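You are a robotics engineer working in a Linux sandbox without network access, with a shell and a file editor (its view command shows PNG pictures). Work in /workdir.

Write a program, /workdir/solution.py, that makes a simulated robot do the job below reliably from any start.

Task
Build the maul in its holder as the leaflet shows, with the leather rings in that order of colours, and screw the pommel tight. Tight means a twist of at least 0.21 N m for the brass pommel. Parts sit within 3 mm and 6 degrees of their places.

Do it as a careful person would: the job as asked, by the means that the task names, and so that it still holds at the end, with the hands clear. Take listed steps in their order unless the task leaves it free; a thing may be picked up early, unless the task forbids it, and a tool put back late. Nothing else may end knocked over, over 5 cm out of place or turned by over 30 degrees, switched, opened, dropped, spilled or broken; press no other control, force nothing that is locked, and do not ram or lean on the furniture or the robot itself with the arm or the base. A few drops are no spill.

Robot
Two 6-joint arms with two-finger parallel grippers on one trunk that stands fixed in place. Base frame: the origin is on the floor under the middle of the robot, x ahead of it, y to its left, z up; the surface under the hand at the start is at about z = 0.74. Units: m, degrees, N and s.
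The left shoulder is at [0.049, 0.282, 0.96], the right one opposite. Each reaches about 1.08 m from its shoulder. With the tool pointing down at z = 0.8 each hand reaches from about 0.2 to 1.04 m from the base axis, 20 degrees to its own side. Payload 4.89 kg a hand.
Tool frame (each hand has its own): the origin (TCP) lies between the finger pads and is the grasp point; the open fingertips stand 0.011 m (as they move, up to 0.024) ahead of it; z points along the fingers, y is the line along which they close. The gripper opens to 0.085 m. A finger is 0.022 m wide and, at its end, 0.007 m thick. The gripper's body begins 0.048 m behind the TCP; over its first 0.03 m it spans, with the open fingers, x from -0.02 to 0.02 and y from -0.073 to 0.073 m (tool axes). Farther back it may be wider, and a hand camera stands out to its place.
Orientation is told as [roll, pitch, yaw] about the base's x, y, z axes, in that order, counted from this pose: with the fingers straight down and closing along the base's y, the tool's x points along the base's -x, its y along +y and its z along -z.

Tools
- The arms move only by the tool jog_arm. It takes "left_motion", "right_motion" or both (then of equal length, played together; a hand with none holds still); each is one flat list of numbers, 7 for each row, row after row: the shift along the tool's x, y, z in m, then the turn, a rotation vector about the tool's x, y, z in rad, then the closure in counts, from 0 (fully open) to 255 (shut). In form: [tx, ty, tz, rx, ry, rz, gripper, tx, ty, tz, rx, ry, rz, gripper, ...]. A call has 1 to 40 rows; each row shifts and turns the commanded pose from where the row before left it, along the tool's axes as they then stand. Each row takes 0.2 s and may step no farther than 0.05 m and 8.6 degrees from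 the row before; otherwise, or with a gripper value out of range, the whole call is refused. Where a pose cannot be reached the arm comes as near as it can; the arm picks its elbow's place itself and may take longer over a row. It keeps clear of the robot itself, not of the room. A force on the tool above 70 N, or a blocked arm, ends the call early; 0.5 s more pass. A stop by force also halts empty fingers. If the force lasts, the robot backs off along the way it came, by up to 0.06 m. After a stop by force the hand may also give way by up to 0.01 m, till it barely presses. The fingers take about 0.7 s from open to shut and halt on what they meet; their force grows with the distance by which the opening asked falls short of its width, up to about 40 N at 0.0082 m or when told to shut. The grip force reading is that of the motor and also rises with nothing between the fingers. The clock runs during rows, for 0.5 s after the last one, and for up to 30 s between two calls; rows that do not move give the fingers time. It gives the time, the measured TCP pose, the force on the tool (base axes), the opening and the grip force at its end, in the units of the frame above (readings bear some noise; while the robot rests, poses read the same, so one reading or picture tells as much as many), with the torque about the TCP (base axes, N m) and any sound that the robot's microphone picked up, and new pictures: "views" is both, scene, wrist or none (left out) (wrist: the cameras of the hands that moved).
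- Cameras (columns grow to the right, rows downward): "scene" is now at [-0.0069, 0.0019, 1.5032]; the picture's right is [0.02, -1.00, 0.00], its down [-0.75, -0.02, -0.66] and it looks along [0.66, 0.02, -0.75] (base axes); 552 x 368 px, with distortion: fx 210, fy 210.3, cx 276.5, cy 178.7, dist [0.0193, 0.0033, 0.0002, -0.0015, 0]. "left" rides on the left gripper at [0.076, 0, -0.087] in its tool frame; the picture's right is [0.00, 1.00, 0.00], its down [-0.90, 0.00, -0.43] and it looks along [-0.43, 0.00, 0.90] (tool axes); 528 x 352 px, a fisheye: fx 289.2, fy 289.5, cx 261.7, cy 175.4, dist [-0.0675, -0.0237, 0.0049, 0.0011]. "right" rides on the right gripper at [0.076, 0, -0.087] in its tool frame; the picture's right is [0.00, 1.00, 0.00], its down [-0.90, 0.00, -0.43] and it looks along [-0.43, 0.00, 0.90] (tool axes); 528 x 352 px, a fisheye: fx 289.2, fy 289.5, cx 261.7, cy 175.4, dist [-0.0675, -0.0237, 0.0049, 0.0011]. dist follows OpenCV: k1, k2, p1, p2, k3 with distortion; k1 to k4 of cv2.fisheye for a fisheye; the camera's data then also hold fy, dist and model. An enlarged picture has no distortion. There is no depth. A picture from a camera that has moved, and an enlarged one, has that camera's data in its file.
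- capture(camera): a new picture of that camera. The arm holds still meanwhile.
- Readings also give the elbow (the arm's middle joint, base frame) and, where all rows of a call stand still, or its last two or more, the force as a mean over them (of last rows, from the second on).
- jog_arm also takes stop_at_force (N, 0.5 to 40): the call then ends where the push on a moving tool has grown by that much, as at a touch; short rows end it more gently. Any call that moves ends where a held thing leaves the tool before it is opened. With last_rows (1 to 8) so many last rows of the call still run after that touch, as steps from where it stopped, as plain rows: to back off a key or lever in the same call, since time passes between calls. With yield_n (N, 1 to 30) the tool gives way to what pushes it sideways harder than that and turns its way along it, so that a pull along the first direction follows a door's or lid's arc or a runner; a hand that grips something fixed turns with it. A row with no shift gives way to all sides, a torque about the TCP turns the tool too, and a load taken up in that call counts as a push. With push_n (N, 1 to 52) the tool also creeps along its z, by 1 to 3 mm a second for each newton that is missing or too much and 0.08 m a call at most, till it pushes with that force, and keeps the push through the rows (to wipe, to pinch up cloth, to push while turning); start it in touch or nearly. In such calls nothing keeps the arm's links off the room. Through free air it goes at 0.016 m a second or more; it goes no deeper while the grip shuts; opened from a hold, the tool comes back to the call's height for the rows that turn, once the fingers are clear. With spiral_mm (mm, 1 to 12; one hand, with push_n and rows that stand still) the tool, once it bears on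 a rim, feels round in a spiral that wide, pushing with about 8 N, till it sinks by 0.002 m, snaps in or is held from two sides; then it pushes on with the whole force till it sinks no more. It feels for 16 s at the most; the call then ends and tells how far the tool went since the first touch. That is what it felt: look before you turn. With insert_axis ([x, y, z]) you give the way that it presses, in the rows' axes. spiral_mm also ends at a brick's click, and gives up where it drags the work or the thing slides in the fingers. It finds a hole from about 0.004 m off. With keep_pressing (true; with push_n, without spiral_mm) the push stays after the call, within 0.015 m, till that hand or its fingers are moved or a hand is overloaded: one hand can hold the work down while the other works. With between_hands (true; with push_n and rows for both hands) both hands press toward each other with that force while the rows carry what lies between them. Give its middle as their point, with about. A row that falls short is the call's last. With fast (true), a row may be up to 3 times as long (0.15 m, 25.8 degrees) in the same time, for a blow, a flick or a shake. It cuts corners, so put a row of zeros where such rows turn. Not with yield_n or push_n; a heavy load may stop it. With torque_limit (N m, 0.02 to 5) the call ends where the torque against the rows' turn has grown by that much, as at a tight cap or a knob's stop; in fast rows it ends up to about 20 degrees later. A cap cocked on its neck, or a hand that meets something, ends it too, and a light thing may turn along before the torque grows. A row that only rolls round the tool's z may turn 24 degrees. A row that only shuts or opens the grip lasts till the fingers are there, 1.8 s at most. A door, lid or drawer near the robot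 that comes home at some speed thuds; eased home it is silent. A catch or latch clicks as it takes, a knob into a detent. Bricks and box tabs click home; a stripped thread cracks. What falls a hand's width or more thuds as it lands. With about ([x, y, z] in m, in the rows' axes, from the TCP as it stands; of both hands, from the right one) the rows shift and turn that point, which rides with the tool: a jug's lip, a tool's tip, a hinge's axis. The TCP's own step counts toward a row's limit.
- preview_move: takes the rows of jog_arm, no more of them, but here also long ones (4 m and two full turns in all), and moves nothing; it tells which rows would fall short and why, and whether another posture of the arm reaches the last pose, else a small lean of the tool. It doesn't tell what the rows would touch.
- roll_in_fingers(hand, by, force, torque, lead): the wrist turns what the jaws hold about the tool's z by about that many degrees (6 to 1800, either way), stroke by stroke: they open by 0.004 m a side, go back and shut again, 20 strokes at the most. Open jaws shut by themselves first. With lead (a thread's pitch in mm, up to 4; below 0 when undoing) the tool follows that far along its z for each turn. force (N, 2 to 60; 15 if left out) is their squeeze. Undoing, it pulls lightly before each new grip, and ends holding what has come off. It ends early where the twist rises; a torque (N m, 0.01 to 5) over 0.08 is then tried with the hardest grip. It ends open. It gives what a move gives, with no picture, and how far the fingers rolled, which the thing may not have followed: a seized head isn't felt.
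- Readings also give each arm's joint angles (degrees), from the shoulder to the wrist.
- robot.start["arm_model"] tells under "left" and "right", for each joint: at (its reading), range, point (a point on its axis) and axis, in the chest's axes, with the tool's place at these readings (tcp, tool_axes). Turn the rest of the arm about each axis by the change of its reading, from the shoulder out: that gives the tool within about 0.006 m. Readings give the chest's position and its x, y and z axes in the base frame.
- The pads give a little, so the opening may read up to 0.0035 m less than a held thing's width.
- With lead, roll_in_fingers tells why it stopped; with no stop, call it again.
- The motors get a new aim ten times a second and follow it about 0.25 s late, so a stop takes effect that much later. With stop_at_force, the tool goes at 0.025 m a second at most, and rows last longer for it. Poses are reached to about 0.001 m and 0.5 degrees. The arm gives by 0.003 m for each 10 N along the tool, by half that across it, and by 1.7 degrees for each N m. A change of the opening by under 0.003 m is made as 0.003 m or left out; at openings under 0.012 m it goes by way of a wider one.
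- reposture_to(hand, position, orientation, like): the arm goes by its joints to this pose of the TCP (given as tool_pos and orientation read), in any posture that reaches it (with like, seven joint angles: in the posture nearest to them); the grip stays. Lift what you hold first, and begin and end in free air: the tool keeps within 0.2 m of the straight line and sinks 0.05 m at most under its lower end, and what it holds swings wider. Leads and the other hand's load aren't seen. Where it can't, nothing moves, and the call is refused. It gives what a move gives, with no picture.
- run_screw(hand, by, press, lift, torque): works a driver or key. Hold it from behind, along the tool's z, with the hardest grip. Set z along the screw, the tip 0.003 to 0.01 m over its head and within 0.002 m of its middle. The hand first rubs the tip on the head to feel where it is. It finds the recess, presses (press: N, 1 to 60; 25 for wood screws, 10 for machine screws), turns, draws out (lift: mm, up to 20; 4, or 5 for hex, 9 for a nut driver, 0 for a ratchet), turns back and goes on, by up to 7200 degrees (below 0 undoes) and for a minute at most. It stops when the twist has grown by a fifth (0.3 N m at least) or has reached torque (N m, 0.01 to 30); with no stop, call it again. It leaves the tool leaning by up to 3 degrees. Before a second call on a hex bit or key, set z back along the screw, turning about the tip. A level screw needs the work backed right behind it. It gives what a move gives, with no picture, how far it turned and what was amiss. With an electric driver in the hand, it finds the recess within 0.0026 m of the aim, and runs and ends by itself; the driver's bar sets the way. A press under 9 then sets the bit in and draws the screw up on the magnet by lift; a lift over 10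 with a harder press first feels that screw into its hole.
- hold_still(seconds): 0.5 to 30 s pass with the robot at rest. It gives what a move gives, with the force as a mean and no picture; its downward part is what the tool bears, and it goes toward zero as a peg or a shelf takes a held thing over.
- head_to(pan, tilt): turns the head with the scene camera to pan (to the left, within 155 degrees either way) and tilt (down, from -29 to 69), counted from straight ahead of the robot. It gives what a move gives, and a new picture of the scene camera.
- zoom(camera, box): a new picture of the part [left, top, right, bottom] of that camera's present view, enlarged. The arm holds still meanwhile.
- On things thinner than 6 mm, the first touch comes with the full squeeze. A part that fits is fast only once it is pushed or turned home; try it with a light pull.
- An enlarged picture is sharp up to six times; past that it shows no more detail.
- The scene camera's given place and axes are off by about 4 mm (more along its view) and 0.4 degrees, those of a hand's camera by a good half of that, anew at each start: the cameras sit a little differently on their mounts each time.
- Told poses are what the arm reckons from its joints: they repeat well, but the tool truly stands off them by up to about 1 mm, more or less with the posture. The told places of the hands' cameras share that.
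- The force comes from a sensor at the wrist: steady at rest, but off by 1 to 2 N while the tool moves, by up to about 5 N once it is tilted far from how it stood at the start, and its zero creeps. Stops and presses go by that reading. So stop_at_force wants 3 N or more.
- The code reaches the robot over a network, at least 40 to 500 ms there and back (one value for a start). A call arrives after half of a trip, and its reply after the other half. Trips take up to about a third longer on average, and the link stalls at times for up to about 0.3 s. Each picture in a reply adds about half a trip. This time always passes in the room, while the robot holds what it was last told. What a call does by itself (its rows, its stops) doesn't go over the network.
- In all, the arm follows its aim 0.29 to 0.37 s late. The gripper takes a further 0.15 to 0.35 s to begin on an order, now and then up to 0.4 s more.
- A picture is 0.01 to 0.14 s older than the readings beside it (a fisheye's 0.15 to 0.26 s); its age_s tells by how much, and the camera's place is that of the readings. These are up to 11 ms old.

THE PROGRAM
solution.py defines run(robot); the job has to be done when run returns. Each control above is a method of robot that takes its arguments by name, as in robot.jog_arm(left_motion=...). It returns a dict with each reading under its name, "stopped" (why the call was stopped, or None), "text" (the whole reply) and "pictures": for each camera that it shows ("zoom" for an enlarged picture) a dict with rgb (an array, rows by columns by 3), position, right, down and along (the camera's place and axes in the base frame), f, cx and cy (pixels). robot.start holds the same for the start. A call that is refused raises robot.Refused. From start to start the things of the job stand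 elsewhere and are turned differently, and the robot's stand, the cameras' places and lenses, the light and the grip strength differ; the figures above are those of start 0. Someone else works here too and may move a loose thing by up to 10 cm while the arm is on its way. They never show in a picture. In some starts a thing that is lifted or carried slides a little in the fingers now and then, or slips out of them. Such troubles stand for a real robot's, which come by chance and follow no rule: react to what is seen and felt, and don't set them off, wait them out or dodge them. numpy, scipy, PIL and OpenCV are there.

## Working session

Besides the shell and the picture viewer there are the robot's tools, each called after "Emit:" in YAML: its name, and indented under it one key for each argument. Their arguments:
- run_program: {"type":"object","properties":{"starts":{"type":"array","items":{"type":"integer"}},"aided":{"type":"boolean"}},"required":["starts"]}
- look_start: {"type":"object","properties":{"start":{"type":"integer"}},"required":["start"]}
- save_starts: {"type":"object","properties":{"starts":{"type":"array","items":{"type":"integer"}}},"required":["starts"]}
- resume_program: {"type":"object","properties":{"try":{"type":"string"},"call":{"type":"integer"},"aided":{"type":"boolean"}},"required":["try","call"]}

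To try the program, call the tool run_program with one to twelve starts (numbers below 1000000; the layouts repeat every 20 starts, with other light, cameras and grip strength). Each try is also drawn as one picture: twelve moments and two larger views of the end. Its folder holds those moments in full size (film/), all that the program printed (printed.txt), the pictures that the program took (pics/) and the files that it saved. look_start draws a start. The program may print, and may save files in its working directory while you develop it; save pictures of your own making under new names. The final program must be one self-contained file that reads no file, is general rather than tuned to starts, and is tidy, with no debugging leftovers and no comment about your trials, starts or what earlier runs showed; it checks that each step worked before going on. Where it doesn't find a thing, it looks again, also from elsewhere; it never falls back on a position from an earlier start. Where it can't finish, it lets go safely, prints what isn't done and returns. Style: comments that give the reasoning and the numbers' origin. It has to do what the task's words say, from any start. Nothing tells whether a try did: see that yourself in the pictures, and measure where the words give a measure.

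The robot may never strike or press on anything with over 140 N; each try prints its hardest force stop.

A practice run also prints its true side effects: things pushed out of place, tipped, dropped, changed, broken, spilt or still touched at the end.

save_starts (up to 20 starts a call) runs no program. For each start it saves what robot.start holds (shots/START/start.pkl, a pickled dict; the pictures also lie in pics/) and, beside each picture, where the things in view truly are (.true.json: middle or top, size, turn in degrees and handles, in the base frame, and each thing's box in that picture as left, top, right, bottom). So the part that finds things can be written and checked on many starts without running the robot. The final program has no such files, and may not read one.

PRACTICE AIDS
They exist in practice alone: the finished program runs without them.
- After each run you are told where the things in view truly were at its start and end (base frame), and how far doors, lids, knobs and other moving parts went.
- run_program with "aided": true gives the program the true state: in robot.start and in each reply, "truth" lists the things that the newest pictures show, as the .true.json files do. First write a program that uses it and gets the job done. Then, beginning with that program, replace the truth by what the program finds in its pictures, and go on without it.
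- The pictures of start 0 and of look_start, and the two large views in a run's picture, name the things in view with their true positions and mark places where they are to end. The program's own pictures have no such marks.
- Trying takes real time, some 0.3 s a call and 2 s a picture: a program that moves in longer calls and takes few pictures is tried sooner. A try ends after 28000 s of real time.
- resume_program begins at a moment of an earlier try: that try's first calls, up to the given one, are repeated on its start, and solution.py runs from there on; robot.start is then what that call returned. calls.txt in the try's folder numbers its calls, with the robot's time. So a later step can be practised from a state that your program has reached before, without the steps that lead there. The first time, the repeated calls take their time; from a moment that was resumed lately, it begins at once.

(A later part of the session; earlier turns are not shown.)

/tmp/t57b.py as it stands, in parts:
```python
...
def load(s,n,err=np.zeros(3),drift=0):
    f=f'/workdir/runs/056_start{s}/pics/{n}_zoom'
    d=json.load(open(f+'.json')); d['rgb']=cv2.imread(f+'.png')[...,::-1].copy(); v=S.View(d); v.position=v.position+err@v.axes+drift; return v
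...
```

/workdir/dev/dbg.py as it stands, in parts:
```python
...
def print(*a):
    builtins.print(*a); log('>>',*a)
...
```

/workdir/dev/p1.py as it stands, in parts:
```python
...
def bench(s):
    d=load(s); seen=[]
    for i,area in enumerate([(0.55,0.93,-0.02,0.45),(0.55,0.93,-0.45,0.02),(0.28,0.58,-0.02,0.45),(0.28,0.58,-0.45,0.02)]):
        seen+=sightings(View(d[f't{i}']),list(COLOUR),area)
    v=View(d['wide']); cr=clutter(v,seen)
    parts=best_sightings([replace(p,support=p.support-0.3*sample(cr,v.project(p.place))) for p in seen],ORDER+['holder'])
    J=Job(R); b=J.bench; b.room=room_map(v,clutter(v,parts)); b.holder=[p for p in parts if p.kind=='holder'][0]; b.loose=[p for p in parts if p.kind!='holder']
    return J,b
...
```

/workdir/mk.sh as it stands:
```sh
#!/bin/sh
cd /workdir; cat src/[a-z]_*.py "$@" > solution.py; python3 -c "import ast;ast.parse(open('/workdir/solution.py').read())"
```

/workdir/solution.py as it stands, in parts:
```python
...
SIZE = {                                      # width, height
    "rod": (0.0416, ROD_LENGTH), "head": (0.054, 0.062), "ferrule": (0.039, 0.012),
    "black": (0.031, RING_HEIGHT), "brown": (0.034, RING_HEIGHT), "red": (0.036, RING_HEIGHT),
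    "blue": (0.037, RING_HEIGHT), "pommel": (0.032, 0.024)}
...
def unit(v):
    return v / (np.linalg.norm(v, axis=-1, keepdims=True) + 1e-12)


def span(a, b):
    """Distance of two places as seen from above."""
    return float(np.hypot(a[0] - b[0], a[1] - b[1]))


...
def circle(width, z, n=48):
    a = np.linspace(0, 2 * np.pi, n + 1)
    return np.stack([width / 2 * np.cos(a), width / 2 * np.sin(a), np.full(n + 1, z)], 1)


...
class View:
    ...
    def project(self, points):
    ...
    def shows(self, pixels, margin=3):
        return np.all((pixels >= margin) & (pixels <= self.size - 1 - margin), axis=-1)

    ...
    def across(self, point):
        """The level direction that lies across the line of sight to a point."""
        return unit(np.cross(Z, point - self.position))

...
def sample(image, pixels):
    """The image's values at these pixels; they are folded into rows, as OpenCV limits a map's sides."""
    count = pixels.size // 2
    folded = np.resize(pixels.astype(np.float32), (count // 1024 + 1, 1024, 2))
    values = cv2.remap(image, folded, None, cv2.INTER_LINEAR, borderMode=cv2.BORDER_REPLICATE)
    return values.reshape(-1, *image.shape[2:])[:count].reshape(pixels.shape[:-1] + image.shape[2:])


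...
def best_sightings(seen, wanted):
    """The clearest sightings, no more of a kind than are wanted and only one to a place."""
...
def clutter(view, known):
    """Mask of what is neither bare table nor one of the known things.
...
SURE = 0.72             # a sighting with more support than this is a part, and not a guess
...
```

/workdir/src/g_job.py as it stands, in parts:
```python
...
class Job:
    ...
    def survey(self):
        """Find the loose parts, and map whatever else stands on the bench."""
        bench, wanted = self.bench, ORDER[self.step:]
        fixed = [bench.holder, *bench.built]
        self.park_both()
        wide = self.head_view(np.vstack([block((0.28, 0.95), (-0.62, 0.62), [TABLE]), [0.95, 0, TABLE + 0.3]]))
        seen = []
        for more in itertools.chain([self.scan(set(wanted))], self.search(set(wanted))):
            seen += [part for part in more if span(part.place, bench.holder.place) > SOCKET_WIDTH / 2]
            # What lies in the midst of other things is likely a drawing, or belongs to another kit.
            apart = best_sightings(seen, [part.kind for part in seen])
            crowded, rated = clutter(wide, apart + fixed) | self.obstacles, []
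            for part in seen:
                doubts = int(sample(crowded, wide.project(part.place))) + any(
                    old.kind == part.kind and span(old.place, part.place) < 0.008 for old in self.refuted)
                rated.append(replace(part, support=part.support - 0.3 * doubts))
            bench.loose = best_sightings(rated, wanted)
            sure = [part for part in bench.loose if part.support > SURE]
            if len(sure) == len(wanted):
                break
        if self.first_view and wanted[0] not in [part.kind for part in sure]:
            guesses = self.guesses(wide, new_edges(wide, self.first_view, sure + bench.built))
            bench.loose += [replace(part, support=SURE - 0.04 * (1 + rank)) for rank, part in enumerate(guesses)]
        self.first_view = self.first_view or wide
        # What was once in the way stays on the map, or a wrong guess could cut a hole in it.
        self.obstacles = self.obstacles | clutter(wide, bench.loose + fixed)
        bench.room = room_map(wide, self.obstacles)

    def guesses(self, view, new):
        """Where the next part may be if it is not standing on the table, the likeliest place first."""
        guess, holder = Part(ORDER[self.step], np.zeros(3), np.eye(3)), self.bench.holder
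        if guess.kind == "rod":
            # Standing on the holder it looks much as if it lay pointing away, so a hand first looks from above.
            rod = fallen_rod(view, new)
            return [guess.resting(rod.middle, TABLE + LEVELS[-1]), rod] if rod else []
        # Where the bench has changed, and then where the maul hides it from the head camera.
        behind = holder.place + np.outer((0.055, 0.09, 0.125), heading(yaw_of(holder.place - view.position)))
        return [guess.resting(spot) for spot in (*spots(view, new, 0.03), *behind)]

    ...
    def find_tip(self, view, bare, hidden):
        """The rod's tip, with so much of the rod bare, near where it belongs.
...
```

```bash
cd /workdir && python3 - <<'E'
p='src/g_job.py'; s=open(p).read()
old=s[s.index('            # What lies in the midst of other things'):s.index('            sure = [part for part in bench.loose')]
new='''            one_to_a_place = best_sightings(seen, [part.kind for part in seen])
            crowded = clutter(wide, one_to_a_place + fixed) | self.obstacles
            bench.loose = best_sightings([self.weighed(part, wide, crowded) for part in seen], wanted)
'''
s=s.replace(old,new)
s=s.replace('''    def guesses(self, view, new):''','''    def weighed(self, part, view, crowded):
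        """A sighting, with less support if it was refuted before or if other things crowd round it.

        What lies in the midst of other things is likely a drawing, or belongs to another kit.
        """
        around = part.middle + circle(SIZE[part.kind][0] + 0.05, 0)
        hemmed = max(float(sample(crowded, view.project(points)).mean()) for points in (part.place, around))
        refuted = any(old.kind == part.kind and span(old.place, part.place) < 0.008 for old in self.refuted)
        return replace(part, support=part.support - 0.3 * (hemmed + refuted))      # 0.3 takes the best below SURE

    def guesses(self, view, new):''')
open(p,'w').write(s)
E
./mk.sh; awk 'length>120' solution.py; sed -n '/def survey/,/def guesses/p' solution.py
cat > /tmp/ttip.py <<'E'
import sys,glob,json,os,types; sys.path[:0]=['/tmp','/workdir']
from t57b import *
import solution as N
s=int(sys.argv[1]); tip=np.array([float(sys.argv[2]),float(sys.argv[3]),0.951]); rng=np.random.default_rng(s)
for f in sorted(glob.glob(f'/workdir/runs/056_start{s}/pics/*_zoom.png')):
    n=os.path.basename(f)[:3]; v=load(s,n)
    if not(np.linalg.norm(v.position-tip)<0.26 and v.shows(v.project(tip),25) and v.shows(v.project(tip+Z*0.04),10)): continue
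    t=types.SimpleNamespace(tip=tip+np.append(rng.uniform(-.002,.002,2),0)); ac=v.across(tip)
    a,b=(M.Job.find_tip(t,v,0.0115,[]) for M in (S,N))
    print(n,'steep %.2f'%-unit(tip-v.position)[2],'old %.2f new %.2f'%(a.support,b.support),'d across %.2f z %.2f'%((b.place-a.place)@ac*1000,(b.place-a.place)[2]*1000),flush=True)
E
OMP_NUM_THREADS=1 python3 /tmp/ttip.py 57 0.7 0.03 > /tmp/o1.txt & OMP_NUM_THREADS=1 python3 /tmp/ttip.py 52 0.6 0.13 > /tmp/o2.txt; wait; paste /tmp/o1.txt /tmp/o2.txt
```

```text
    def survey(self):
        """Find the loose parts, and map whatever else stands on the bench."""
        bench, wanted = self.bench, ORDER[self.step:]
        fixed = [bench.holder, *bench.built]
        self.park_both()
        wide = self.head_view(np.vstack([block((0.28, 0.95), (-0.62, 0.62), [TABLE]), [0.95, 0, TABLE + 0.3]]))
        seen = []
        for more in itertools.chain([self.scan(set(wanted))], self.search(set(wanted))):
            seen += [part for part in more if span(part.place, bench.holder.place) > SOCKET_WIDTH / 2]
            one_to_a_place = best_sightings(seen, [part.kind for part in seen])
            crowded = clutter(wide, one_to_a_place + fixed) | self.obstacles
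            bench.loose = best_sightings([self.weighed(part, wide, crowded) for part in seen], wanted)
            sure = [part for part in bench.loose if part.support > SURE]
            if len(sure) == len(wanted):
                break
        if self.first_view and wanted[0] not in [part.kind for part in sure]:
            guesses = self.guesses(wide, new_edges(wide, self.first_view, sure + bench.built))
            bench.loose += [replace(part, support=SURE - 0.04 * (1 + rank)) for rank, part in enumerate(guesses)]
        self.first_view = self.first_view or wide
        # What was once in the way stays on the map, or a wrong guess could cut a hole in it.
        self.obstacles = self.obstacles | clutter(wide, bench.loose + fixed)
        bench.room = room_map(wide, self.obstacles)

    def weighed(self, part, view, crowded):
        """A sighting, with less support if it was refuted before or if other things crowd round it.

        What lies in the midst of other things is likely a drawing, or belongs to another kit.
        """
        around = part.middle + circle(SIZE[part.kind][0] + 0.05, 0)
        hemmed = max(float(sample(crowded, view.project(points)).mean()) for points in (part.place, around))
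        refuted = any(old.kind == part.kind and span(old.place, part.place) < 0.008 for old in self.refuted)
        return replace(part, support=part.support - 0.3 * (hemmed + refuted))      # 0.3 takes the best below SURE

    def guesses(self, view, new):
059 steep 0.23 old 0.91 new 0.91 d across 0.00 z 0.00	059 steep 0.23 old 0.78 new 0.90 d across -0.04 z 3.35
060 steep 0.70 old 0.94 new 0.94 d across -0.00 z -0.06	060 steep 0.70 old 0.87 new 0.89 d across 0.04 z -0.20
074 steep 0.23 old 0.90 new 0.90 d across -0.00 z 0.01	076 steep 0.24 old 0.90 new 0.90 d across 0.02 z -0.06
076 steep 0.61 old 0.89 new 0.89 d across 0.00 z 0.00	077 steep 0.60 old 0.75 new 0.75 d across 0.00 z -0.01
090 steep 0.24 old 0.91 new 0.91 d across 0.00 z 0.00	090 steep 0.24 old 0.81 new 0.83 d across -0.00 z 0.03
091 steep 0.59 old 0.85 new 0.85 d across -0.01 z -0.03	091 steep 0.60 old 0.78 new 0.77 d across -0.04 z 0.48
103 steep 0.24 old 0.90 new 0.90 d across 0.00 z 0.00	103 steep 0.24 old 0.83 new 0.83 d across 0.00 z 0.00
104 steep 0.59 old 0.85 new 0.85 d across -0.01 z 0.05	104 steep 0.60 old 0.75 new 0.74 d across 0.00 z 0.00
117 steep 0.24 old 0.91 new 0.91 d across 0.00 z 0.00	116 steep 0.24 old 0.84 new 0.83 d across -0.00 z 0.07
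118 steep 0.59 old 0.75 new 0.89 d across -0.15 z 1.56	117 steep 0.60 old 0.76 new 0.76 d across 0.00 z -0.01
131 steep 0.23 old 0.88 new 0.88 d across -0.03 z -0.21	129 steep 0.24 old 0.82 new 0.84 d across 0.03 z 0.07
132 steep 0.61 old 0.93 new 0.93 d across 0.00 z 0.00	130 steep 0.60 old 0.80 new 0.80 d across 0.00 z 0.00
146 steep 0.23 old 0.91 new 0.91 d across -0.01 z -0.19	144 steep 0.23 old 0.80 new 0.80 d across -0.00 z 0.04
147 steep 0.58 old 0.85 new 0.85 d across -0.02 z 0.42	145 steep 0.60 old 0.75 new 0.75 d across -0.00 z -0.00
160 steep 0.23 old 0.90 new 0.90 d across -0.00 z 0.01	158 steep 0.23 old 0.89 new 0.88 d across 0.00 z -0.05
161 steep 0.89 old 0.77 new 0.77 d across -0.00 z -0.05	159 steep 0.89 old 0.70 new 0.70 d across -0.00 z 1.00
172 steep 0.23 old 0.90 new 0.89 d across 0.00 z 0.02	186 steep 0.23 old 0.85 new 0.85 d across -0.00 z 0.05
173 steep 0.89 old 0.77 new 0.77 d across -0.01 z -0.30	187 steep 0.90 old 0.66 new 0.66 d across 0.03 z -0.35
184 steep 0.23 old 0.89 new 0.90 d across -0.00 z -0.01	201 steep 0.23 old 0.77 new 0.77 d across 0.01 z 0.09
186 steep 0.60 old 0.92 new 0.92 d across 0.00 z 0.10	202 steep 0.89 old 0.66 new 0.67 d across 0.00 z -0.31
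197 steep 0.23 old 0.88 new 0.88 d across -0.00 z 0.02	215 steep 0.23 old 0.84 new 0.85 d across 0.01 z 0.03
198 steep 0.89 old 0.80 new 0.80 d across 0.00 z 0.00	216 steep 0.60 old 0.77 new 0.77 d across 0.00 z 0.00
220 steep 0.23 old 0.89 new 0.90 d across -0.00 z 0.02	242 steep 0.24 old 0.82 new 0.81 d across -0.01 z 0.06
221 steep 0.89 old 0.80 new 0.76 d across -0.10 z -2.42	243 steep 0.90 old 0.85 new 0.85 d across -0.00 z 0.00
232 steep 0.23 old 0.89 new 0.89 d across 0.00 z 0.00	
233 steep 0.90 old 0.71 new 0.72 d across 0.01 z 0.18	
255 steep 0.23 old 0.92 new 0.92 d across -0.00 z -0.04	
256 steep 0.89 old 0.48 new 0.62 d across 0.01 z -0.32	
```

```bash
cd /workdir && ./mk.sh && grep -c "development\|truth\|open(" solution.py; rm -rf dev/src_v7; cp -r src dev/src_v7; cp solution.py dev/final_058.py; diff <(cat dev/final_056.py) solution.py | head -70
```

```text
0
1108,1114c1108,1110
<             # What lies in the midst of other things is likely a drawing, or belongs to another kit.
<             crowded, rated = clutter(wide, seen + fixed) | self.obstacles, []
<             for part in seen:
<                 doubts = int(sample(crowded, wide.project(part.place))) + any(
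<                     old.kind == part.kind and span(old.place, part.place) < 0.008 for old in self.refuted)
<                 rated.append(replace(part, support=part.support - 0.3 * doubts))
<             bench.loose = best_sightings(rated, wanted)
---
>             one_to_a_place = best_sightings(seen, [part.kind for part in seen])
>             crowded = clutter(wide, one_to_a_place + fixed) | self.obstacles
>             bench.loose = best_sightings([self.weighed(part, wide, crowded) for part in seen], wanted)
1125a1122,1131
>     def weighed(self, part, view, crowded):
>         """A sighting, with less support if it was refuted before or if other things crowd round it.
> 
>         What lies in the midst of other things is likely a drawing, or belongs to another kit.
>         """
>         around = part.middle + circle(SIZE[part.kind][0] + 0.05, 0)
>         hemmed = max(float(sample(crowded, view.project(points)).mean()) for points in (part.place, around))
>         refuted = any(old.kind == part.kind and span(old.place, part.place) < 0.008 for old in self.refuted)
>         return replace(part, support=part.support - 0.3 * (hemmed + refuted))      # 0.3 takes the best below SURE
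> 
1326,1327c1332,1335
<         across = view.across(self.tip)
<         return max((locate(view, rod_end(bare), self.tip + across * aside + Z * up, np.eye(3),
---
>         across, sight = view.across(self.tip), unit(self.tip - view.position)
>         # Its height is known to 1 mm and its place to 4 mm, which counts for more the steeper the view.
>         upward = np.cross(across, sight) * sight[2] * 0.0045
>         return max((locate(view, rod_end(bare), self.tip + across * aside + upward * share, np.eye(3),
1329c1337
<                     for aside in np.linspace(-0.006, 0.006, 5) for up in (0, -0.001, 0.001)),
---
>                     for aside in np.linspace(-0.006, 0.006, 5) for share in (0, -0.5, 0.5, -1, 1)),
```

Emit:
run_program:
  starts: [60,61,62,63,64,65,66,67,68,69]

```text
start 60: the program ran to its end; ended at 802 s after 267 calls; force stops 0; side effects: none; picture: runs/058_start60/film.png
truly, at the start (base frame, m): core rod middle [0.671, 0.14, 0.84], turned -3.0 degrees; maul head middle [0.557, 0.193, 0.771], turned -13.0 degrees; brass ferrule middle [0.684, -0.113, 0.746], turned 171.0 degrees; leather ring middle [0.607, -0.087, 0.745], turned -33.0 degrees; leather ring middle [0.525, -0.035, 0.745], turned -28.0 degrees; leather ring middle [0.587, -0.175, 0.745], turned -97.0 degrees; leather ring middle [0.641, 0.242, 0.745], turned 89.0 degrees; leather ring middle [0.75, -0.012, 0.745], turned -103.0 degrees; leather ring middle [0.465, 0.081, 0.745], turned -145.0 degrees; leather ring middle [0.739, -0.236, 0.745], turned -126.0 degrees; leather ring middle [0.659, -0.257, 0.745], turned 123.0 degrees; leather ring middle [0.488, 0.218, 0.745], turned 24.0 degrees; brass pommel middle [0.648, -0.189, 0.752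], turned 16.0 degrees; pony jaw middle [0.558, -0.389, 0.831], turned -90.0 degrees; pony jaw middle [0.48, -0.389, 0.831], turned -90.0 degrees; silver concho middle [0.705, 0.332, 0.762], turned 90.0 degrees
truly, at the end (base frame, m): core rod middle [0.65, 0.03, 0.852], turned -32.0 degrees; maul head middle [0.65, 0.03, 0.796], turned -17.0 degrees; brass ferrule middle [0.651, 0.03, 0.833], turned 164.0 degrees; leather ring middle [0.65, 0.03, 0.932], turned -51.0 degrees; leather ring middle [0.65, 0.03, 0.855], turned -35.0 degrees; leather ring middle [0.65, 0.03, 0.866], turned -103.0 degrees; leather ring middle [0.65, 0.03, 0.877], turned 82.0 degrees; leather ring middle [0.65, 0.03, 0.888], turned -82.0 degrees; leather ring middle [0.65, 0.03, 0.899], turned -157.0 degrees; leather ring middle [0.65, 0.03, 0.921], turned 167.0 degrees; leather ring middle [0.65, 0.03, 0.91], turned 111.0 degrees; leather ring middle [0.65, 0.03, 0.844], turned -38.0 degrees; brass pommel middle [0.65, 0.03, 0.95], turned 12.0 degrees; pony jaw middle [0.558, -0.389, 0.831], turned -90.0 degrees; pony jaw middle [0.48, -0.389, 0.831], turned -90.0 degrees; spacer block middle [0.402, -0.395, 0.793], turned -90.0 degrees
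Step 4, black ring: the left arm fell short: stopped in row 3 (left hand): the held thing left the tool; the commanded pose is now the measured one.
Step 13, pommel: the left arm fell short: stopped in row 3 (left hand): the held thing left the tool; the commanded pose is now the measured one.
The pommel took a twist of 0.41 N m.
The maul is built and its pommel is tight.

start 61: the program ran to its end; ended at 715 s after 330 calls; force stops 0; side effects: none; picture: runs/058_start61/film.png
truly, at the start (base frame, m): core rod middle [0.414, 0.009, 0.84], turned 80.0 degrees; maul head middle [0.743, 0.034, 0.771], turned -123.0 degrees; brass ferrule middle [0.532, 0.152, 0.746], turned 37.0 degrees; leather ring middle [0.686, -0.124, 0.745], turned -115.0 degrees; leather ring middle [0.56, -0.093, 0.745], turned 101.0 degrees; leather ring middle [0.574, 0.275, 0.745], turned -178.0 degrees; leather ring middle [0.715, 0.359, 0.745], turned -32.0 degrees; leather ring middle [0.564, 0.01, 0.745], turned 112.0 degrees; leather ring middle [0.433, 0.197, 0.745], turned 143.0 degrees; leather ring middle [0.491, -0.096, 0.745], turned -158.0 degrees; leather ring middle [0.66, 0.288, 0.745], turned 100.0 degrees; leather ring middle [0.766, 0.29, 0.745], turned -102.0 degrees; brass pommel middle [0.625, -0.016, 0.752], turned 1.0 degrees; pony jaw middle [0.558, -0.289, 0.831], turned -90.0 degrees; pony jaw middle [0.48, -0.289, 0.831], turned -90.0 degrees; silver concho middle [0.705, 0.432, 0.762], turned 90.0 degrees
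truly, at the end (base frame, m): core rod middle [0.65, 0.13, 0.852], turned 88.0 degrees; maul head middle [0.65, 0.13, 0.796], turned -160.0 degrees; brass ferrule middle [0.65, 0.13, 0.833], turned 28.0 degrees; leather ring middle [0.65, 0.13, 0.932], turned -154.0 degrees; leather ring middle [0.65, 0.13, 0.91], turned 70.0 degrees; leather ring middle [0.65, 0.13, 0.866], turned 163.0 degrees; leather ring middle [0.65, 0.13, 0.899], turned -60.0 degrees; leather ring middle [0.65, 0.13, 0.888], turned 87.0 degrees; leather ring middle [0.65, 0.13, 0.877], turned 126.0 degrees; leather ring middle [0.65, 0.13, 0.921], turned 168.0 degrees; leather ring middle [0.65, 0.13, 0.855], turned 84.0 degrees; leather ring middle [0.65, 0.13, 0.844], turned -129.0 degrees; brass pommel middle [0.65, 0.13, 0.95], turned -63.0 degrees; pony jaw middle [0.558, -0.289, 0.831], turned -90.0 degrees; pony jaw middle [0.48, -0.289, 0.831], turned -90.0 degrees; spacer block middle [0.402, -0.295, 0.793], turned -90.0 degrees
The pommel took a twist of 0.32 N m.
The maul is built and its pommel is tight.

start 62: the program ran to its end; ended at 613 s after 231 calls; force stops 0; side effects: none; picture: runs/058_start62/film.png
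truly, at the start (base frame, m): core rod middle [0.719, 0.164, 0.84], turned 60.0 degrees; maul head middle [0.459, 0.054, 0.771], turned -146.0 degrees; brass ferrule middle [0.364, -0.186, 0.746], turned 61.0 degrees; leather ring middle [0.604, 0.19, 0.745], turned 5.0 degrees; leather ring middle [0.429, 0.179, 0.745], turned -170.0 degrees; leather ring middle [0.637, -0.043, 0.745], turned 136.0 degrees; leather ring middle [0.72, 0.043, 0.745], turned -124.0 degrees; leather ring middle [0.449, -0.133, 0.745], turned 155.0 degrees; leather ring middle [0.561, 0.295, 0.745], turned -96.0 degrees; leather ring middle [0.564, -0.078, 0.745], turned 22.0 degrees; leather ring middle [0.55, -0.138, 0.745], turned -119.0 degrees; leather ring middle [0.557, -0.016, 0.745], turned 77.0 degrees; brass pommel middle [0.552, 0.198, 0.752], turned -86.0 degrees; pony jaw middle [0.508, -0.339, 0.831], turned -90.0 degrees; silver concho middle [0.655, 0.382, 0.762], turned 90.0 degrees; leather rosette middle [0.655, 0.444, 0.759], turned -90.0 degrees
truly, at the end (base frame, m): core rod middle [0.6, 0.08, 0.852], turned 28.0 degrees; maul head middle [0.6, 0.08, 0.796], turned -150.0 degrees; brass ferrule middle [0.6, 0.08, 0.833], turned 115.0 degrees; leather ring middle [0.6, 0.08, 0.932], turned -3.0 degrees; leather ring middle [0.6, 0.08, 0.855], turned -180.0 degrees; leather ring middle [0.6, 0.08, 0.921], turned 85.0 degrees; leather ring middle [0.6, 0.08, 0.899], turned -125.0 degrees; leather ring middle [0.6, 0.08, 0.888], turned 140.0 degrees; leather ring middle [0.6, 0.08, 0.877], turned -109.0 degrees; leather ring middle [0.6, 0.08, 0.866], turned 12.0 degrees; leather ring middle [0.6, 0.08, 0.91], turned -138.0 degrees; leather ring middle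 [0.6, 0.08, 0.844], turned -36.0 degrees; brass pommel middle [0.6, 0.08, 0.95], turned -135.0 degrees; pony jaw middle [0.508, -0.339, 0.831], turned -90.0 degrees; pony jaw middle [0.43, -0.339, 0.831], turned -90.0 degrees; stitching pony leaflet middle [0.699, -0.595, 0.873], turned -90.0 degrees
The pommel took a twist of 0.41 N m.
The maul is built and its pommel is tight.

start 63: the program ran to its end; ended at 1229 s after 452 calls; force stops 0; side effects: none; picture: runs/058_start63/film.png
truly, at the start (base frame, m): core rod middle [0.354, -0.226, 0.84], turned -106.0 degrees; maul head middle [0.656, -0.096, 0.771], turned 32.0 degrees; brass ferrule middle [0.751, -0.222, 0.746], turned -53.0 degrees; leather ring middle [0.679, -0.264, 0.745], turned -54.0 degrees; leather ring middle [0.721, 0.029, 0.745], turned 180.0 degrees; leather ring middle [0.656, 0.173, 0.745], turned -169.0 degrees; leather ring middle [0.468, 0.029, 0.745], turned -6.0 degrees; leather ring middle [0.566, -0.18, 0.745], turned 165.0 degrees; leather ring middle [0.42, 0.165, 0.745], turned -7.0 degrees; leather ring middle [0.477, -0.074, 0.745], turned 49.0 degrees; leather ring middle [0.482, 0.167, 0.745], turned -139.0 degrees; leather ring middle [0.691, 0.108, 0.745], turned 45.0 degrees; brass pommel middle [0.737, -0.083, 0.752], turned 153.0 degrees; pony jaw middle [0.508, -0.389, 0.831], turned -90.0 degrees; pony jaw middle [0.43, -0.389, 0.831], turned -90.0 degrees; maul leaflet middle [0.874, 0.064, 0.873], turned -89.0 degrees
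truly, at the end (base frame, m): core rod middle [0.6, 0.03, 0.852], turned -92.0 degrees; maul head middle [0.6, 0.03, 0.796], turned 87.0 degrees; brass ferrule middle [0.6, 0.03, 0.833], turned 52.0 degrees; leather ring middle [0.6, 0.03, 0.932], turned -117.0 degrees; leather ring middle [0.6, 0.03, 0.921], turned 169.0 degrees; leather ring middle [0.6, 0.03, 0.855], turned 179.0 degrees; leather ring middle [0.6, 0.03, 0.899], turned -28.0 degrees; leather ring middle [0.6, 0.031, 0.888], turned -110.0 degrees; leather ring middle [0.6, 0.03, 0.877], turned -40.0 degrees; leather ring middle [0.6, 0.03, 0.91], turned 26.0 degrees; leather ring middle [0.6, 0.03, 0.866], turned -154.0 degrees; leather ring middle [0.6, 0.03, 0.844], turned 81.0 degrees; brass pommel middle [0.6, 0.03, 0.95], turned 101.0 degrees; pony jaw middle [0.508, -0.389, 0.831], turned -90.0 degrees; pony jaw middle [0.43, -0.389, 0.831], turned -90.0 degrees; spacer block middle [0.352, -0.395, 0.793], turned -90.0 degrees
Step 1, rod: the right arm fell short: stopped in row 15 (right hand): the held thing left the tool; the commanded pose is now the measured one.
Step 1, rod: no hand got round the rod.
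Step 1, rod: the grip missed the rod.
Step 1, rod: no hand got round the rod.
Step 3, ferrule: the right arm fell short: stopped in row 11 (right hand): the held thing left the tool; the commanded pose is now the measured one.
The pommel took a twist of 0.32 N m.
The maul is built and its pommel is tight.

start 64: the program ran to its end; ended at 668 s after 248 calls; force stops 0; side effects: none; picture: runs/058_start64/film.png
truly, at the start (base frame, m): core rod middle [0.701, -0.247, 0.84], turned -74.0 degrees; maul head middle [0.77, 0.163, 0.771], turned -153.0 degrees; brass ferrule middle [0.455, -0.072, 0.746], turned 101.0 degrees; leather ring middle [0.437, 0.004, 0.745], turned 54.0 degrees; leather ring middle [0.671, 0.162, 0.745], turned 155.0 degrees; leather ring middle [0.657, 0.091, 0.745], turned 124.0 degrees; leather ring middle [0.587, 0.09, 0.745], turned 96.0 degrees; leather ring middle [0.611, -0.223, 0.745], turned -113.0 degrees; leather ring middle [0.569, -0.017, 0.745], turned -8.0 degrees; leather ring middle [0.418, 0.075, 0.745], turned 15.0 degrees; leather ring middle [0.576, -0.121, 0.745], turned 47.0 degrees; leather ring middle [0.526, 0.128, 0.745], turned 12.0 degrees; brass pommel middle [0.689, -0.162, 0.752], turned -75.0 degrees; pony jaw middle [0.558, -0.439, 0.831], turned -90.0 degrees; pony jaw middle [0.48, -0.439, 0.831], turned -90.0 degrees; silver concho middle [0.705, 0.282, 0.762], turned 90.0 degrees
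truly, at the end (base frame, m): core rod middle [0.65, -0.02, 0.852], turned -92.0 degrees; maul head middle [0.65, -0.02, 0.796], turned -173.0 degrees; brass ferrule middle [0.65, -0.02, 0.833], turned 110.0 degrees; leather ring middle [0.65, -0.02, 0.932], turned 16.0 degrees; leather ring middle [0.65, -0.02, 0.855], turned 138.0 degrees; leather ring middle [0.65, -0.02, 0.921], turned 119.0 degrees; leather ring middle [0.65, -0.019, 0.877], turned 73.0 degrees; leather ring middle [0.65, -0.02, 0.888], turned -49.0 degrees; leather ring middle [0.65, -0.02, 0.899], turned 8.0 degrees; leather ring middle [0.65, -0.019, 0.866], turned -5.0 degrees; leather ring middle [0.65, -0.02, 0.91], turned 16.0 degrees; leather ring middle [0.65, -0.019, 0.844], turned -1.0 degrees; brass pommel middle [0.65, -0.02, 0.95], turned -136.0 degrees; pony jaw middle [0.558, -0.439, 0.831], turned -90.0 degrees; pony jaw middle [0.48, -0.439, 0.831], turned -90.0 degrees; spacer block middle [0.402, -0.445, 0.793], turned -90.0 degrees
The pommel took a twist of 0.42 N m.
The maul is built and its pommel is tight.

start 65: the program ran to its end; ended at 793 s after 326 calls; force stops 0; side effects: none; picture: runs/058_start65/film.png
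truly, at the start (base frame, m): core rod middle [0.457, -0.082, 0.84], turned -151.0 degrees; maul head middle [0.365, 0.201, 0.771], turned 30.0 degrees; brass ferrule middle [0.721, -0.164, 0.746], turned -128.0 degrees; leather ring middle [0.722, 0.037, 0.745], turned -18.0 degrees; leather ring middle [0.694, 0.103, 0.745], turned 121.0 degrees; leather ring middle [0.439, 0.012, 0.745], turned 11.0 degrees; leather ring middle [0.582, 0.273, 0.745], turned 13.0 degrees; leather ring middle [0.721, -0.247, 0.745], turned -119.0 degrees; leather ring middle [0.616, 0.146, 0.745], turned 160.0 degrees; leather ring middle [0.491, -0.161, 0.745], turned -69.0 degrees; leather ring middle [0.626, -0.216, 0.745], turned 61.0 degrees; leather ring middle [0.554, -0.113, 0.745], turned -15.0 degrees; brass pommel middle [0.494, 0.004, 0.752], turned 11.0 degrees; pony jaw middle [0.508, -0.389, 0.831], turned -90.0 degrees; pony jaw middle [0.43, -0.389, 0.831], turned -90.0 degrees; silver concho middle [0.655, 0.332, 0.762], turned 90.0 degrees
truly, at the end (base frame, m): core rod middle [0.6, 0.03, 0.852], turned -152.0 degrees; maul head middle [0.6, 0.03, 0.796], turned 69.0 degrees; brass ferrule middle [0.6, 0.03, 0.833], turned -63.0 degrees; leather ring middle [0.6, 0.03, 0.932], turned -46.0 degrees; leather ring middle [0.6, 0.03, 0.91], turned 41.0 degrees; leather ring middle [0.6, 0.03, 0.855], turned -10.0 degrees; leather ring middle [0.6, 0.03, 0.877], turned -12.0 degrees; leather ring middle [0.6, 0.03, 0.888], turned -43.0 degrees; leather ring middle [0.6, 0.03, 0.899], turned 144.0 degrees; leather ring middle [0.6, 0.03, 0.921], turned -108.0 degrees; leather ring middle [0.6, 0.03, 0.866], turned 141.0 degrees; leather ring middle [0.6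, 0.03, 0.844], turned -30.0 degrees; brass pommel middle [0.6, 0.03, 0.95], turned -31.0 degrees; pony jaw middle [0.508, -0.389, 0.831], turned -90.0 degrees; pony jaw middle [0.43, -0.389, 0.831], turned -90.0 degrees; spacer block middle [0.352, -0.395, 0.793], turned -90.0 degrees
The pommel took a twist of 0.27 N m.
The maul is built and its pommel is tight.

start 66: the program ran to its end; ended at 700 s after 270 calls; force stops 0; side effects: none; picture: runs/058_start66/film.png
truly, at the start (base frame, m): core rod middle [0.71, -0.041, 0.84], turned 43.0 degrees; maul head middle [0.448, 0.078, 0.771], turned -137.0 degrees; brass ferrule middle [0.496, -0.021, 0.746], turned -123.0 degrees; leather ring middle [0.467, -0.098, 0.745], turned -142.0 degrees; leather ring middle [0.57, 0.192, 0.745], turned 46.0 degrees; leather ring middle [0.442, -0.199, 0.745], turned -84.0 degrees; leather ring middle [0.632, 0.251, 0.745], turned 78.0 degrees; leather ring middle [0.735, -0.248, 0.745], turned -27.0 degrees; leather ring middle [0.695, 0.11, 0.745], turned 172.0 degrees; leather ring middle [0.605, -0.115, 0.745], turned 132.0 degrees; leather ring middle [0.507, -0.236, 0.745], turned -112.0 degrees; leather ring middle [0.47, 0.234, 0.745], turned 37.0 degrees; brass pommel middle [0.696, -0.12, 0.752], turned -46.0 degrees; silver concho middle [0.655, 0.332, 0.762], turned 90.0 degrees; pony jaw middle [0.508, -0.389, 0.831], turned -90.0 degrees; leather rosette middle [0.655, 0.394, 0.759], turned -90.0 degrees
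truly, at the end (base frame, m): core rod middle [0.6, 0.03, 0.852], turned 88.0 degrees; maul head middle [0.6, 0.03, 0.796], turned -141.0 degrees; brass ferrule middle [0.6, 0.03, 0.833], turned -94.0 degrees; leather ring middle [0.6, 0.03, 0.932], turned -149.0 degrees; leather ring middle [0.6, 0.03, 0.855], turned 41.0 degrees; leather ring middle [0.6, 0.03, 0.866], turned -43.0 degrees; leather ring middle [0.6, 0.03, 0.899], turned 68.0 degrees; leather ring middle [0.6, 0.03, 0.888], turned -74.0 degrees; leather ring middle [0.6, 0.03, 0.877], turned -179.0 degrees; leather ring middle [0.6, 0.03, 0.921], turned 132.0 degrees; leather ring middle [0.6, 0.03, 0.91], turned -106.0 degrees; leather ring middle [0.6, 0.03, 0.844], turned 28.0 degrees; brass pommel middle [0.6, 0.03, 0.95], turned -82.0 degrees; pony jaw middle [0.508, -0.389, 0.831], turned -90.0 degrees; pony jaw middle [0.43, -0.389, 0.831], turned -90.0 degrees; spacer block middle [0.352, -0.395, 0.793], turned -90.0 degrees
Step 1, rod: the rod was not seen to rise with the hand.
Step 9, red ring: the red ring is no longer where it was seen.
Step 12, black ring: the left arm fell short: stopped in row 13 (left hand): the held thing left the tool; the commanded pose is now the measured one.
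The pommel took a twist of 0.42 N m.
The maul is built and its pommel is tight.

start 67: the program ran to its end; ended at 571 s after 214 calls; force stops 0; side effects: none; picture: runs/058_start67/film.png
truly, at the start (base frame, m): core rod middle [0.685, -0.199, 0.84], turned 62.0 degrees; maul head middle [0.678, 0.096, 0.771], turned -78.0 degrees; brass ferrule middle [0.753, -0.098, 0.746], turned 3.0 degrees; leather ring middle [0.489, -0.312, 0.745], turned 61.0 degrees; leather ring middle [0.765, 0.056, 0.745], turned 89.0 degrees; leather ring middle [0.424, -0.135, 0.745], turned -69.0 degrees; leather ring middle [0.571, 0.03, 0.745], turned 178.0 degrees; leather ring middle [0.563, -0.366, 0.745], turned -159.0 degrees; leather ring middle [0.579, -0.174, 0.745], turned -97.0 degrees; leather ring middle [0.531, -0.105, 0.745], turned 69.0 degrees; leather ring middle [0.742, -0.265, 0.745], turned 144.0 degrees; leather ring middle [0.59, 0.103, 0.745], turned -149.0 degrees; brass pommel middle [0.502, -0.181, 0.752], turned 113.0 degrees; pony jaw middle [0.558, -0.489, 0.831], turned -90.0 degrees; pony jaw middle [0.48, -0.489, 0.831], turned -90.0 degrees; spacer block middle [0.402, -0.495, 0.793], turned -90.0 degrees
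truly, at the end (base frame, m): core rod middle [0.65, -0.07, 0.852], turned 88.0 degrees; maul head middle [0.65, -0.07, 0.796], turned -81.0 degrees; brass ferrule middle [0.65, -0.07, 0.833], turned 22.0 degrees; leather ring middle [0.65, -0.07, 0.844], turned 101.0 degrees; leather ring middle [0.65, -0.07, 0.866], turned 86.0 degrees; leather ring middle [0.65, -0.07, 0.855], turned -73.0 degrees; leather ring middle [0.65, -0.07, 0.877], turned 174.0 degrees; leather ring middle [0.65, -0.07, 0.888], turned -133.0 degrees; leather ring middle [0.65, -0.07, 0.899], turned -102.0 degrees; leather ring middle [0.65, -0.07, 0.91], turned 63.0 degrees; leather ring middle [0.65, -0.07, 0.921], turned -133.0 degrees; leather ring middle [0.65, -0.07, 0.932], turned -158.0 degrees; brass pommel middle [0.65, -0.07, 0.95], turned 91.0 degrees; pony jaw middle [0.48, -0.489, 0.831], turned -90.0 degrees; pony jaw middle [0.558, -0.489, 0.831], turned -90.0 degrees; spacer block middle [0.402, -0.495, 0.793], turned -90.0 degrees
The pommel took a twist of 0.41 N m.
The maul is built and its pommel is tight.

start 68: the program ran to its end; ended at 655 s after 232 calls; force stops 0; side effects: none; picture: runs/058_start68/film.png
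truly, at the start (base frame, m): core rod middle [0.635, -0.305, 0.84], turned 157.0 degrees; maul head middle [0.714, 0.178, 0.771], turned 76.0 degrees; brass ferrule middle [0.443, -0.157, 0.746], turned 178.0 degrees; leather ring middle [0.714, -0.163, 0.745], turned -97.0 degrees; leather ring middle [0.6, 0.136, 0.745], turned 168.0 degrees; leather ring middle [0.559, -0.307, 0.745], turned -178.0 degrees; leather ring middle [0.598, 0.217, 0.745], turned -125.0 degrees; leather ring middle [0.61, -0.14, 0.745], turned -80.0 degrees; leather ring middle [0.457, -0.035, 0.745], turned -76.0 degrees; leather ring middle [0.714, -0.026, 0.745], turned -173.0 degrees; leather ring middle [0.703, -0.308, 0.745], turned 17.0 degrees; leather ring middle [0.465, 0.187, 0.745], turned 50.0 degrees; brass pommel middle [0.38, -0.098, 0.752], turned 145.0 degrees; pony jaw middle [0.508, -0.439, 0.831], turned -90.0 degrees; pony jaw middle [0.43, -0.439, 0.831], turned -90.0 degrees; spacer block middle [0.352, -0.445, 0.793], turned -90.0 degrees
truly, at the end (base frame, m): core rod middle [0.6, -0.02, 0.852], turned 148.0 degrees; maul head middle [0.6, -0.02, 0.796], turned 54.0 degrees; brass ferrule middle [0.6, -0.019, 0.833], turned 174.0 degrees; leather ring middle [0.6, -0.02, 0.932], turned -63.0 degrees; leather ring middle [0.6, -0.02, 0.855], turned 158.0 degrees; leather ring middle [0.6, -0.02, 0.91], turned -170.0 degrees; leather ring middle [0.6, -0.019, 0.877], turned -166.0 degrees; leather ring middle [0.6, -0.02, 0.888], turned 162.0 degrees; leather ring middle [0.6, -0.019, 0.899], turned -94.0 degrees; leather ring middle [0.6, -0.019, 0.921], turned 180.0 degrees; leather ring middle [0.6, -0.02, 0.866], turned 125.0 degrees; leather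 ring middle [0.6, -0.02, 0.844], turned 70.0 degrees; brass pommel middle [0.6, -0.02, 0.95], turned 90.0 degrees; pony jaw middle [0.508, -0.439, 0.831], turned -90.0 degrees; pony jaw middle [0.43, -0.439, 0.831], turned -90.0 degrees; spacer block middle [0.352, -0.445, 0.793], turned -90.0 degrees
The pommel took a twist of 0.40 N m.
The maul is built and its pommel is tight.

start 69: the program ran to its end; ended at 703 s after 265 calls; force stops 0; side effects: none; picture: runs/058_start69/film.png
truly, at the start (base frame, m): core rod middle [0.633, -0.146, 0.84], turned 51.0 degrees; maul head middle [0.553, 0.173, 0.771], turned 177.0 degrees; brass ferrule middle [0.557, -0.083, 0.746], turned 44.0 degrees; leather ring middle [0.469, -0.029, 0.745], turned -130.0 degrees; leather ring middle [0.498, 0.241, 0.745], turned -10.0 degrees; leather ring middle [0.507, -0.162, 0.745], turned -148.0 degrees; leather ring middle [0.337, 0.151, 0.745], turned 177.0 degrees; leather ring middle [0.427, 0.035, 0.745], turned -139.0 degrees; leather ring middle [0.665, 0.195, 0.745], turned 11.0 degrees; leather ring middle [0.679, 0.124, 0.745], turned 40.0 degrees; leather ring middle [0.45, 0.146, 0.745], turned -170.0 degrees; leather ring middle [0.377, 0.239, 0.745], turned 120.0 degrees; brass pommel middle [0.34, -0.096, 0.752], turned -72.0 degrees; pony jaw middle [0.508, -0.389, 0.831], turned -90.0 degrees; pony jaw middle [0.43, -0.389, 0.831], turned -90.0 degrees; silver concho middle [0.655, 0.332, 0.762], turned 90.0 degrees
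truly, at the end (base frame, m): core rod middle [0.6, 0.03, 0.852], turned 28.0 degrees; maul head middle [0.6, 0.03, 0.796], turned 171.0 degrees; brass ferrule middle [0.6, 0.03, 0.833], turned -26.0 degrees; leather ring middle [0.6, 0.03, 0.932], turned -167.0 degrees; leather ring middle [0.6, 0.03, 0.855], turned -11.0 degrees; leather ring middle [0.6, 0.03, 0.921], turned 177.0 degrees; leather ring middle [0.6, 0.03, 0.899], turned 149.0 degrees; leather ring middle [0.6, 0.03, 0.888], turned -164.0 degrees; leather ring middle [0.6, 0.03, 0.877], turned -11.0 degrees; leather ring middle [0.6, 0.03, 0.91], turned 39.0 degrees; leather ring middle [0.6, 0.03, 0.866], turned 171.0 degrees; leather ring middle [0.6, 0.03, 0.844], turned 152.0 degrees; brass pommel middle [0.6, 0.03, 0.95], turned -138.0 degrees; pony jaw middle [0.508, -0.389, 0.831], turned -90.0 degrees; pony jaw middle [0.43, -0.389, 0.831], turned -90.0 degrees; spacer block middle [0.352, -0.395, 0.793], turned -90.0 degrees
The pommel took a twist of 0.40 N m.
The maul is built and its pommel is tight.
```

```bash
cd /workdir && python3 - <<'E'
import cv2,glob,numpy as np,os,json
fs=[f for f in sorted(glob.glob('runs/058_start63/pics/*_zoom.png')) if 28<=int(os.path.basename(f)[:3])<=260]
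print(len(fs))
t=[]
for f in fs:
    d=json.load(open(f[:-4]+'.json')); im=cv2.imread(f)
    if d['position'][2]>1.15 and d['position'][2]<1.4 and d['position'][1]>0: continue
    if d['position'][2]>1.4 and d['cx']>150: continue
    k=290/max(im.shape[:2]); im=cv2.resize(im,None,fx=k,fy=k,interpolation=cv2.INTER_AREA)
    c=np.zeros((290,290,3),np.uint8); c[:im.shape[0],:im.shape[1]]=im[:290,:290]
    cv2.putText(c,os.path.basename(f)[:3],(3,16),0,0.6,(0,255,0),2); t.append(c)
t=t[:24]
while len(t)%6: t.append(np.zeros_like(t[0]))
cv2.imwrite('/tmp/a.png',np.vstack([np.hstack(t[i:i+6]) for i in range(0,len(t),6)]))
t=[cv2.resize(cv2.imread(sorted(glob.glob(f'runs/058_start{s}/pics/*_zoom.png'))[-1])[::-1,::-1],(260,260)) for s in range(60,70)]
cv2.imwrite('/tmp/b.png',np.vstack([np.hstack(t[:5]),np.hstack(t[5:])]))
E
```

```text
46
```

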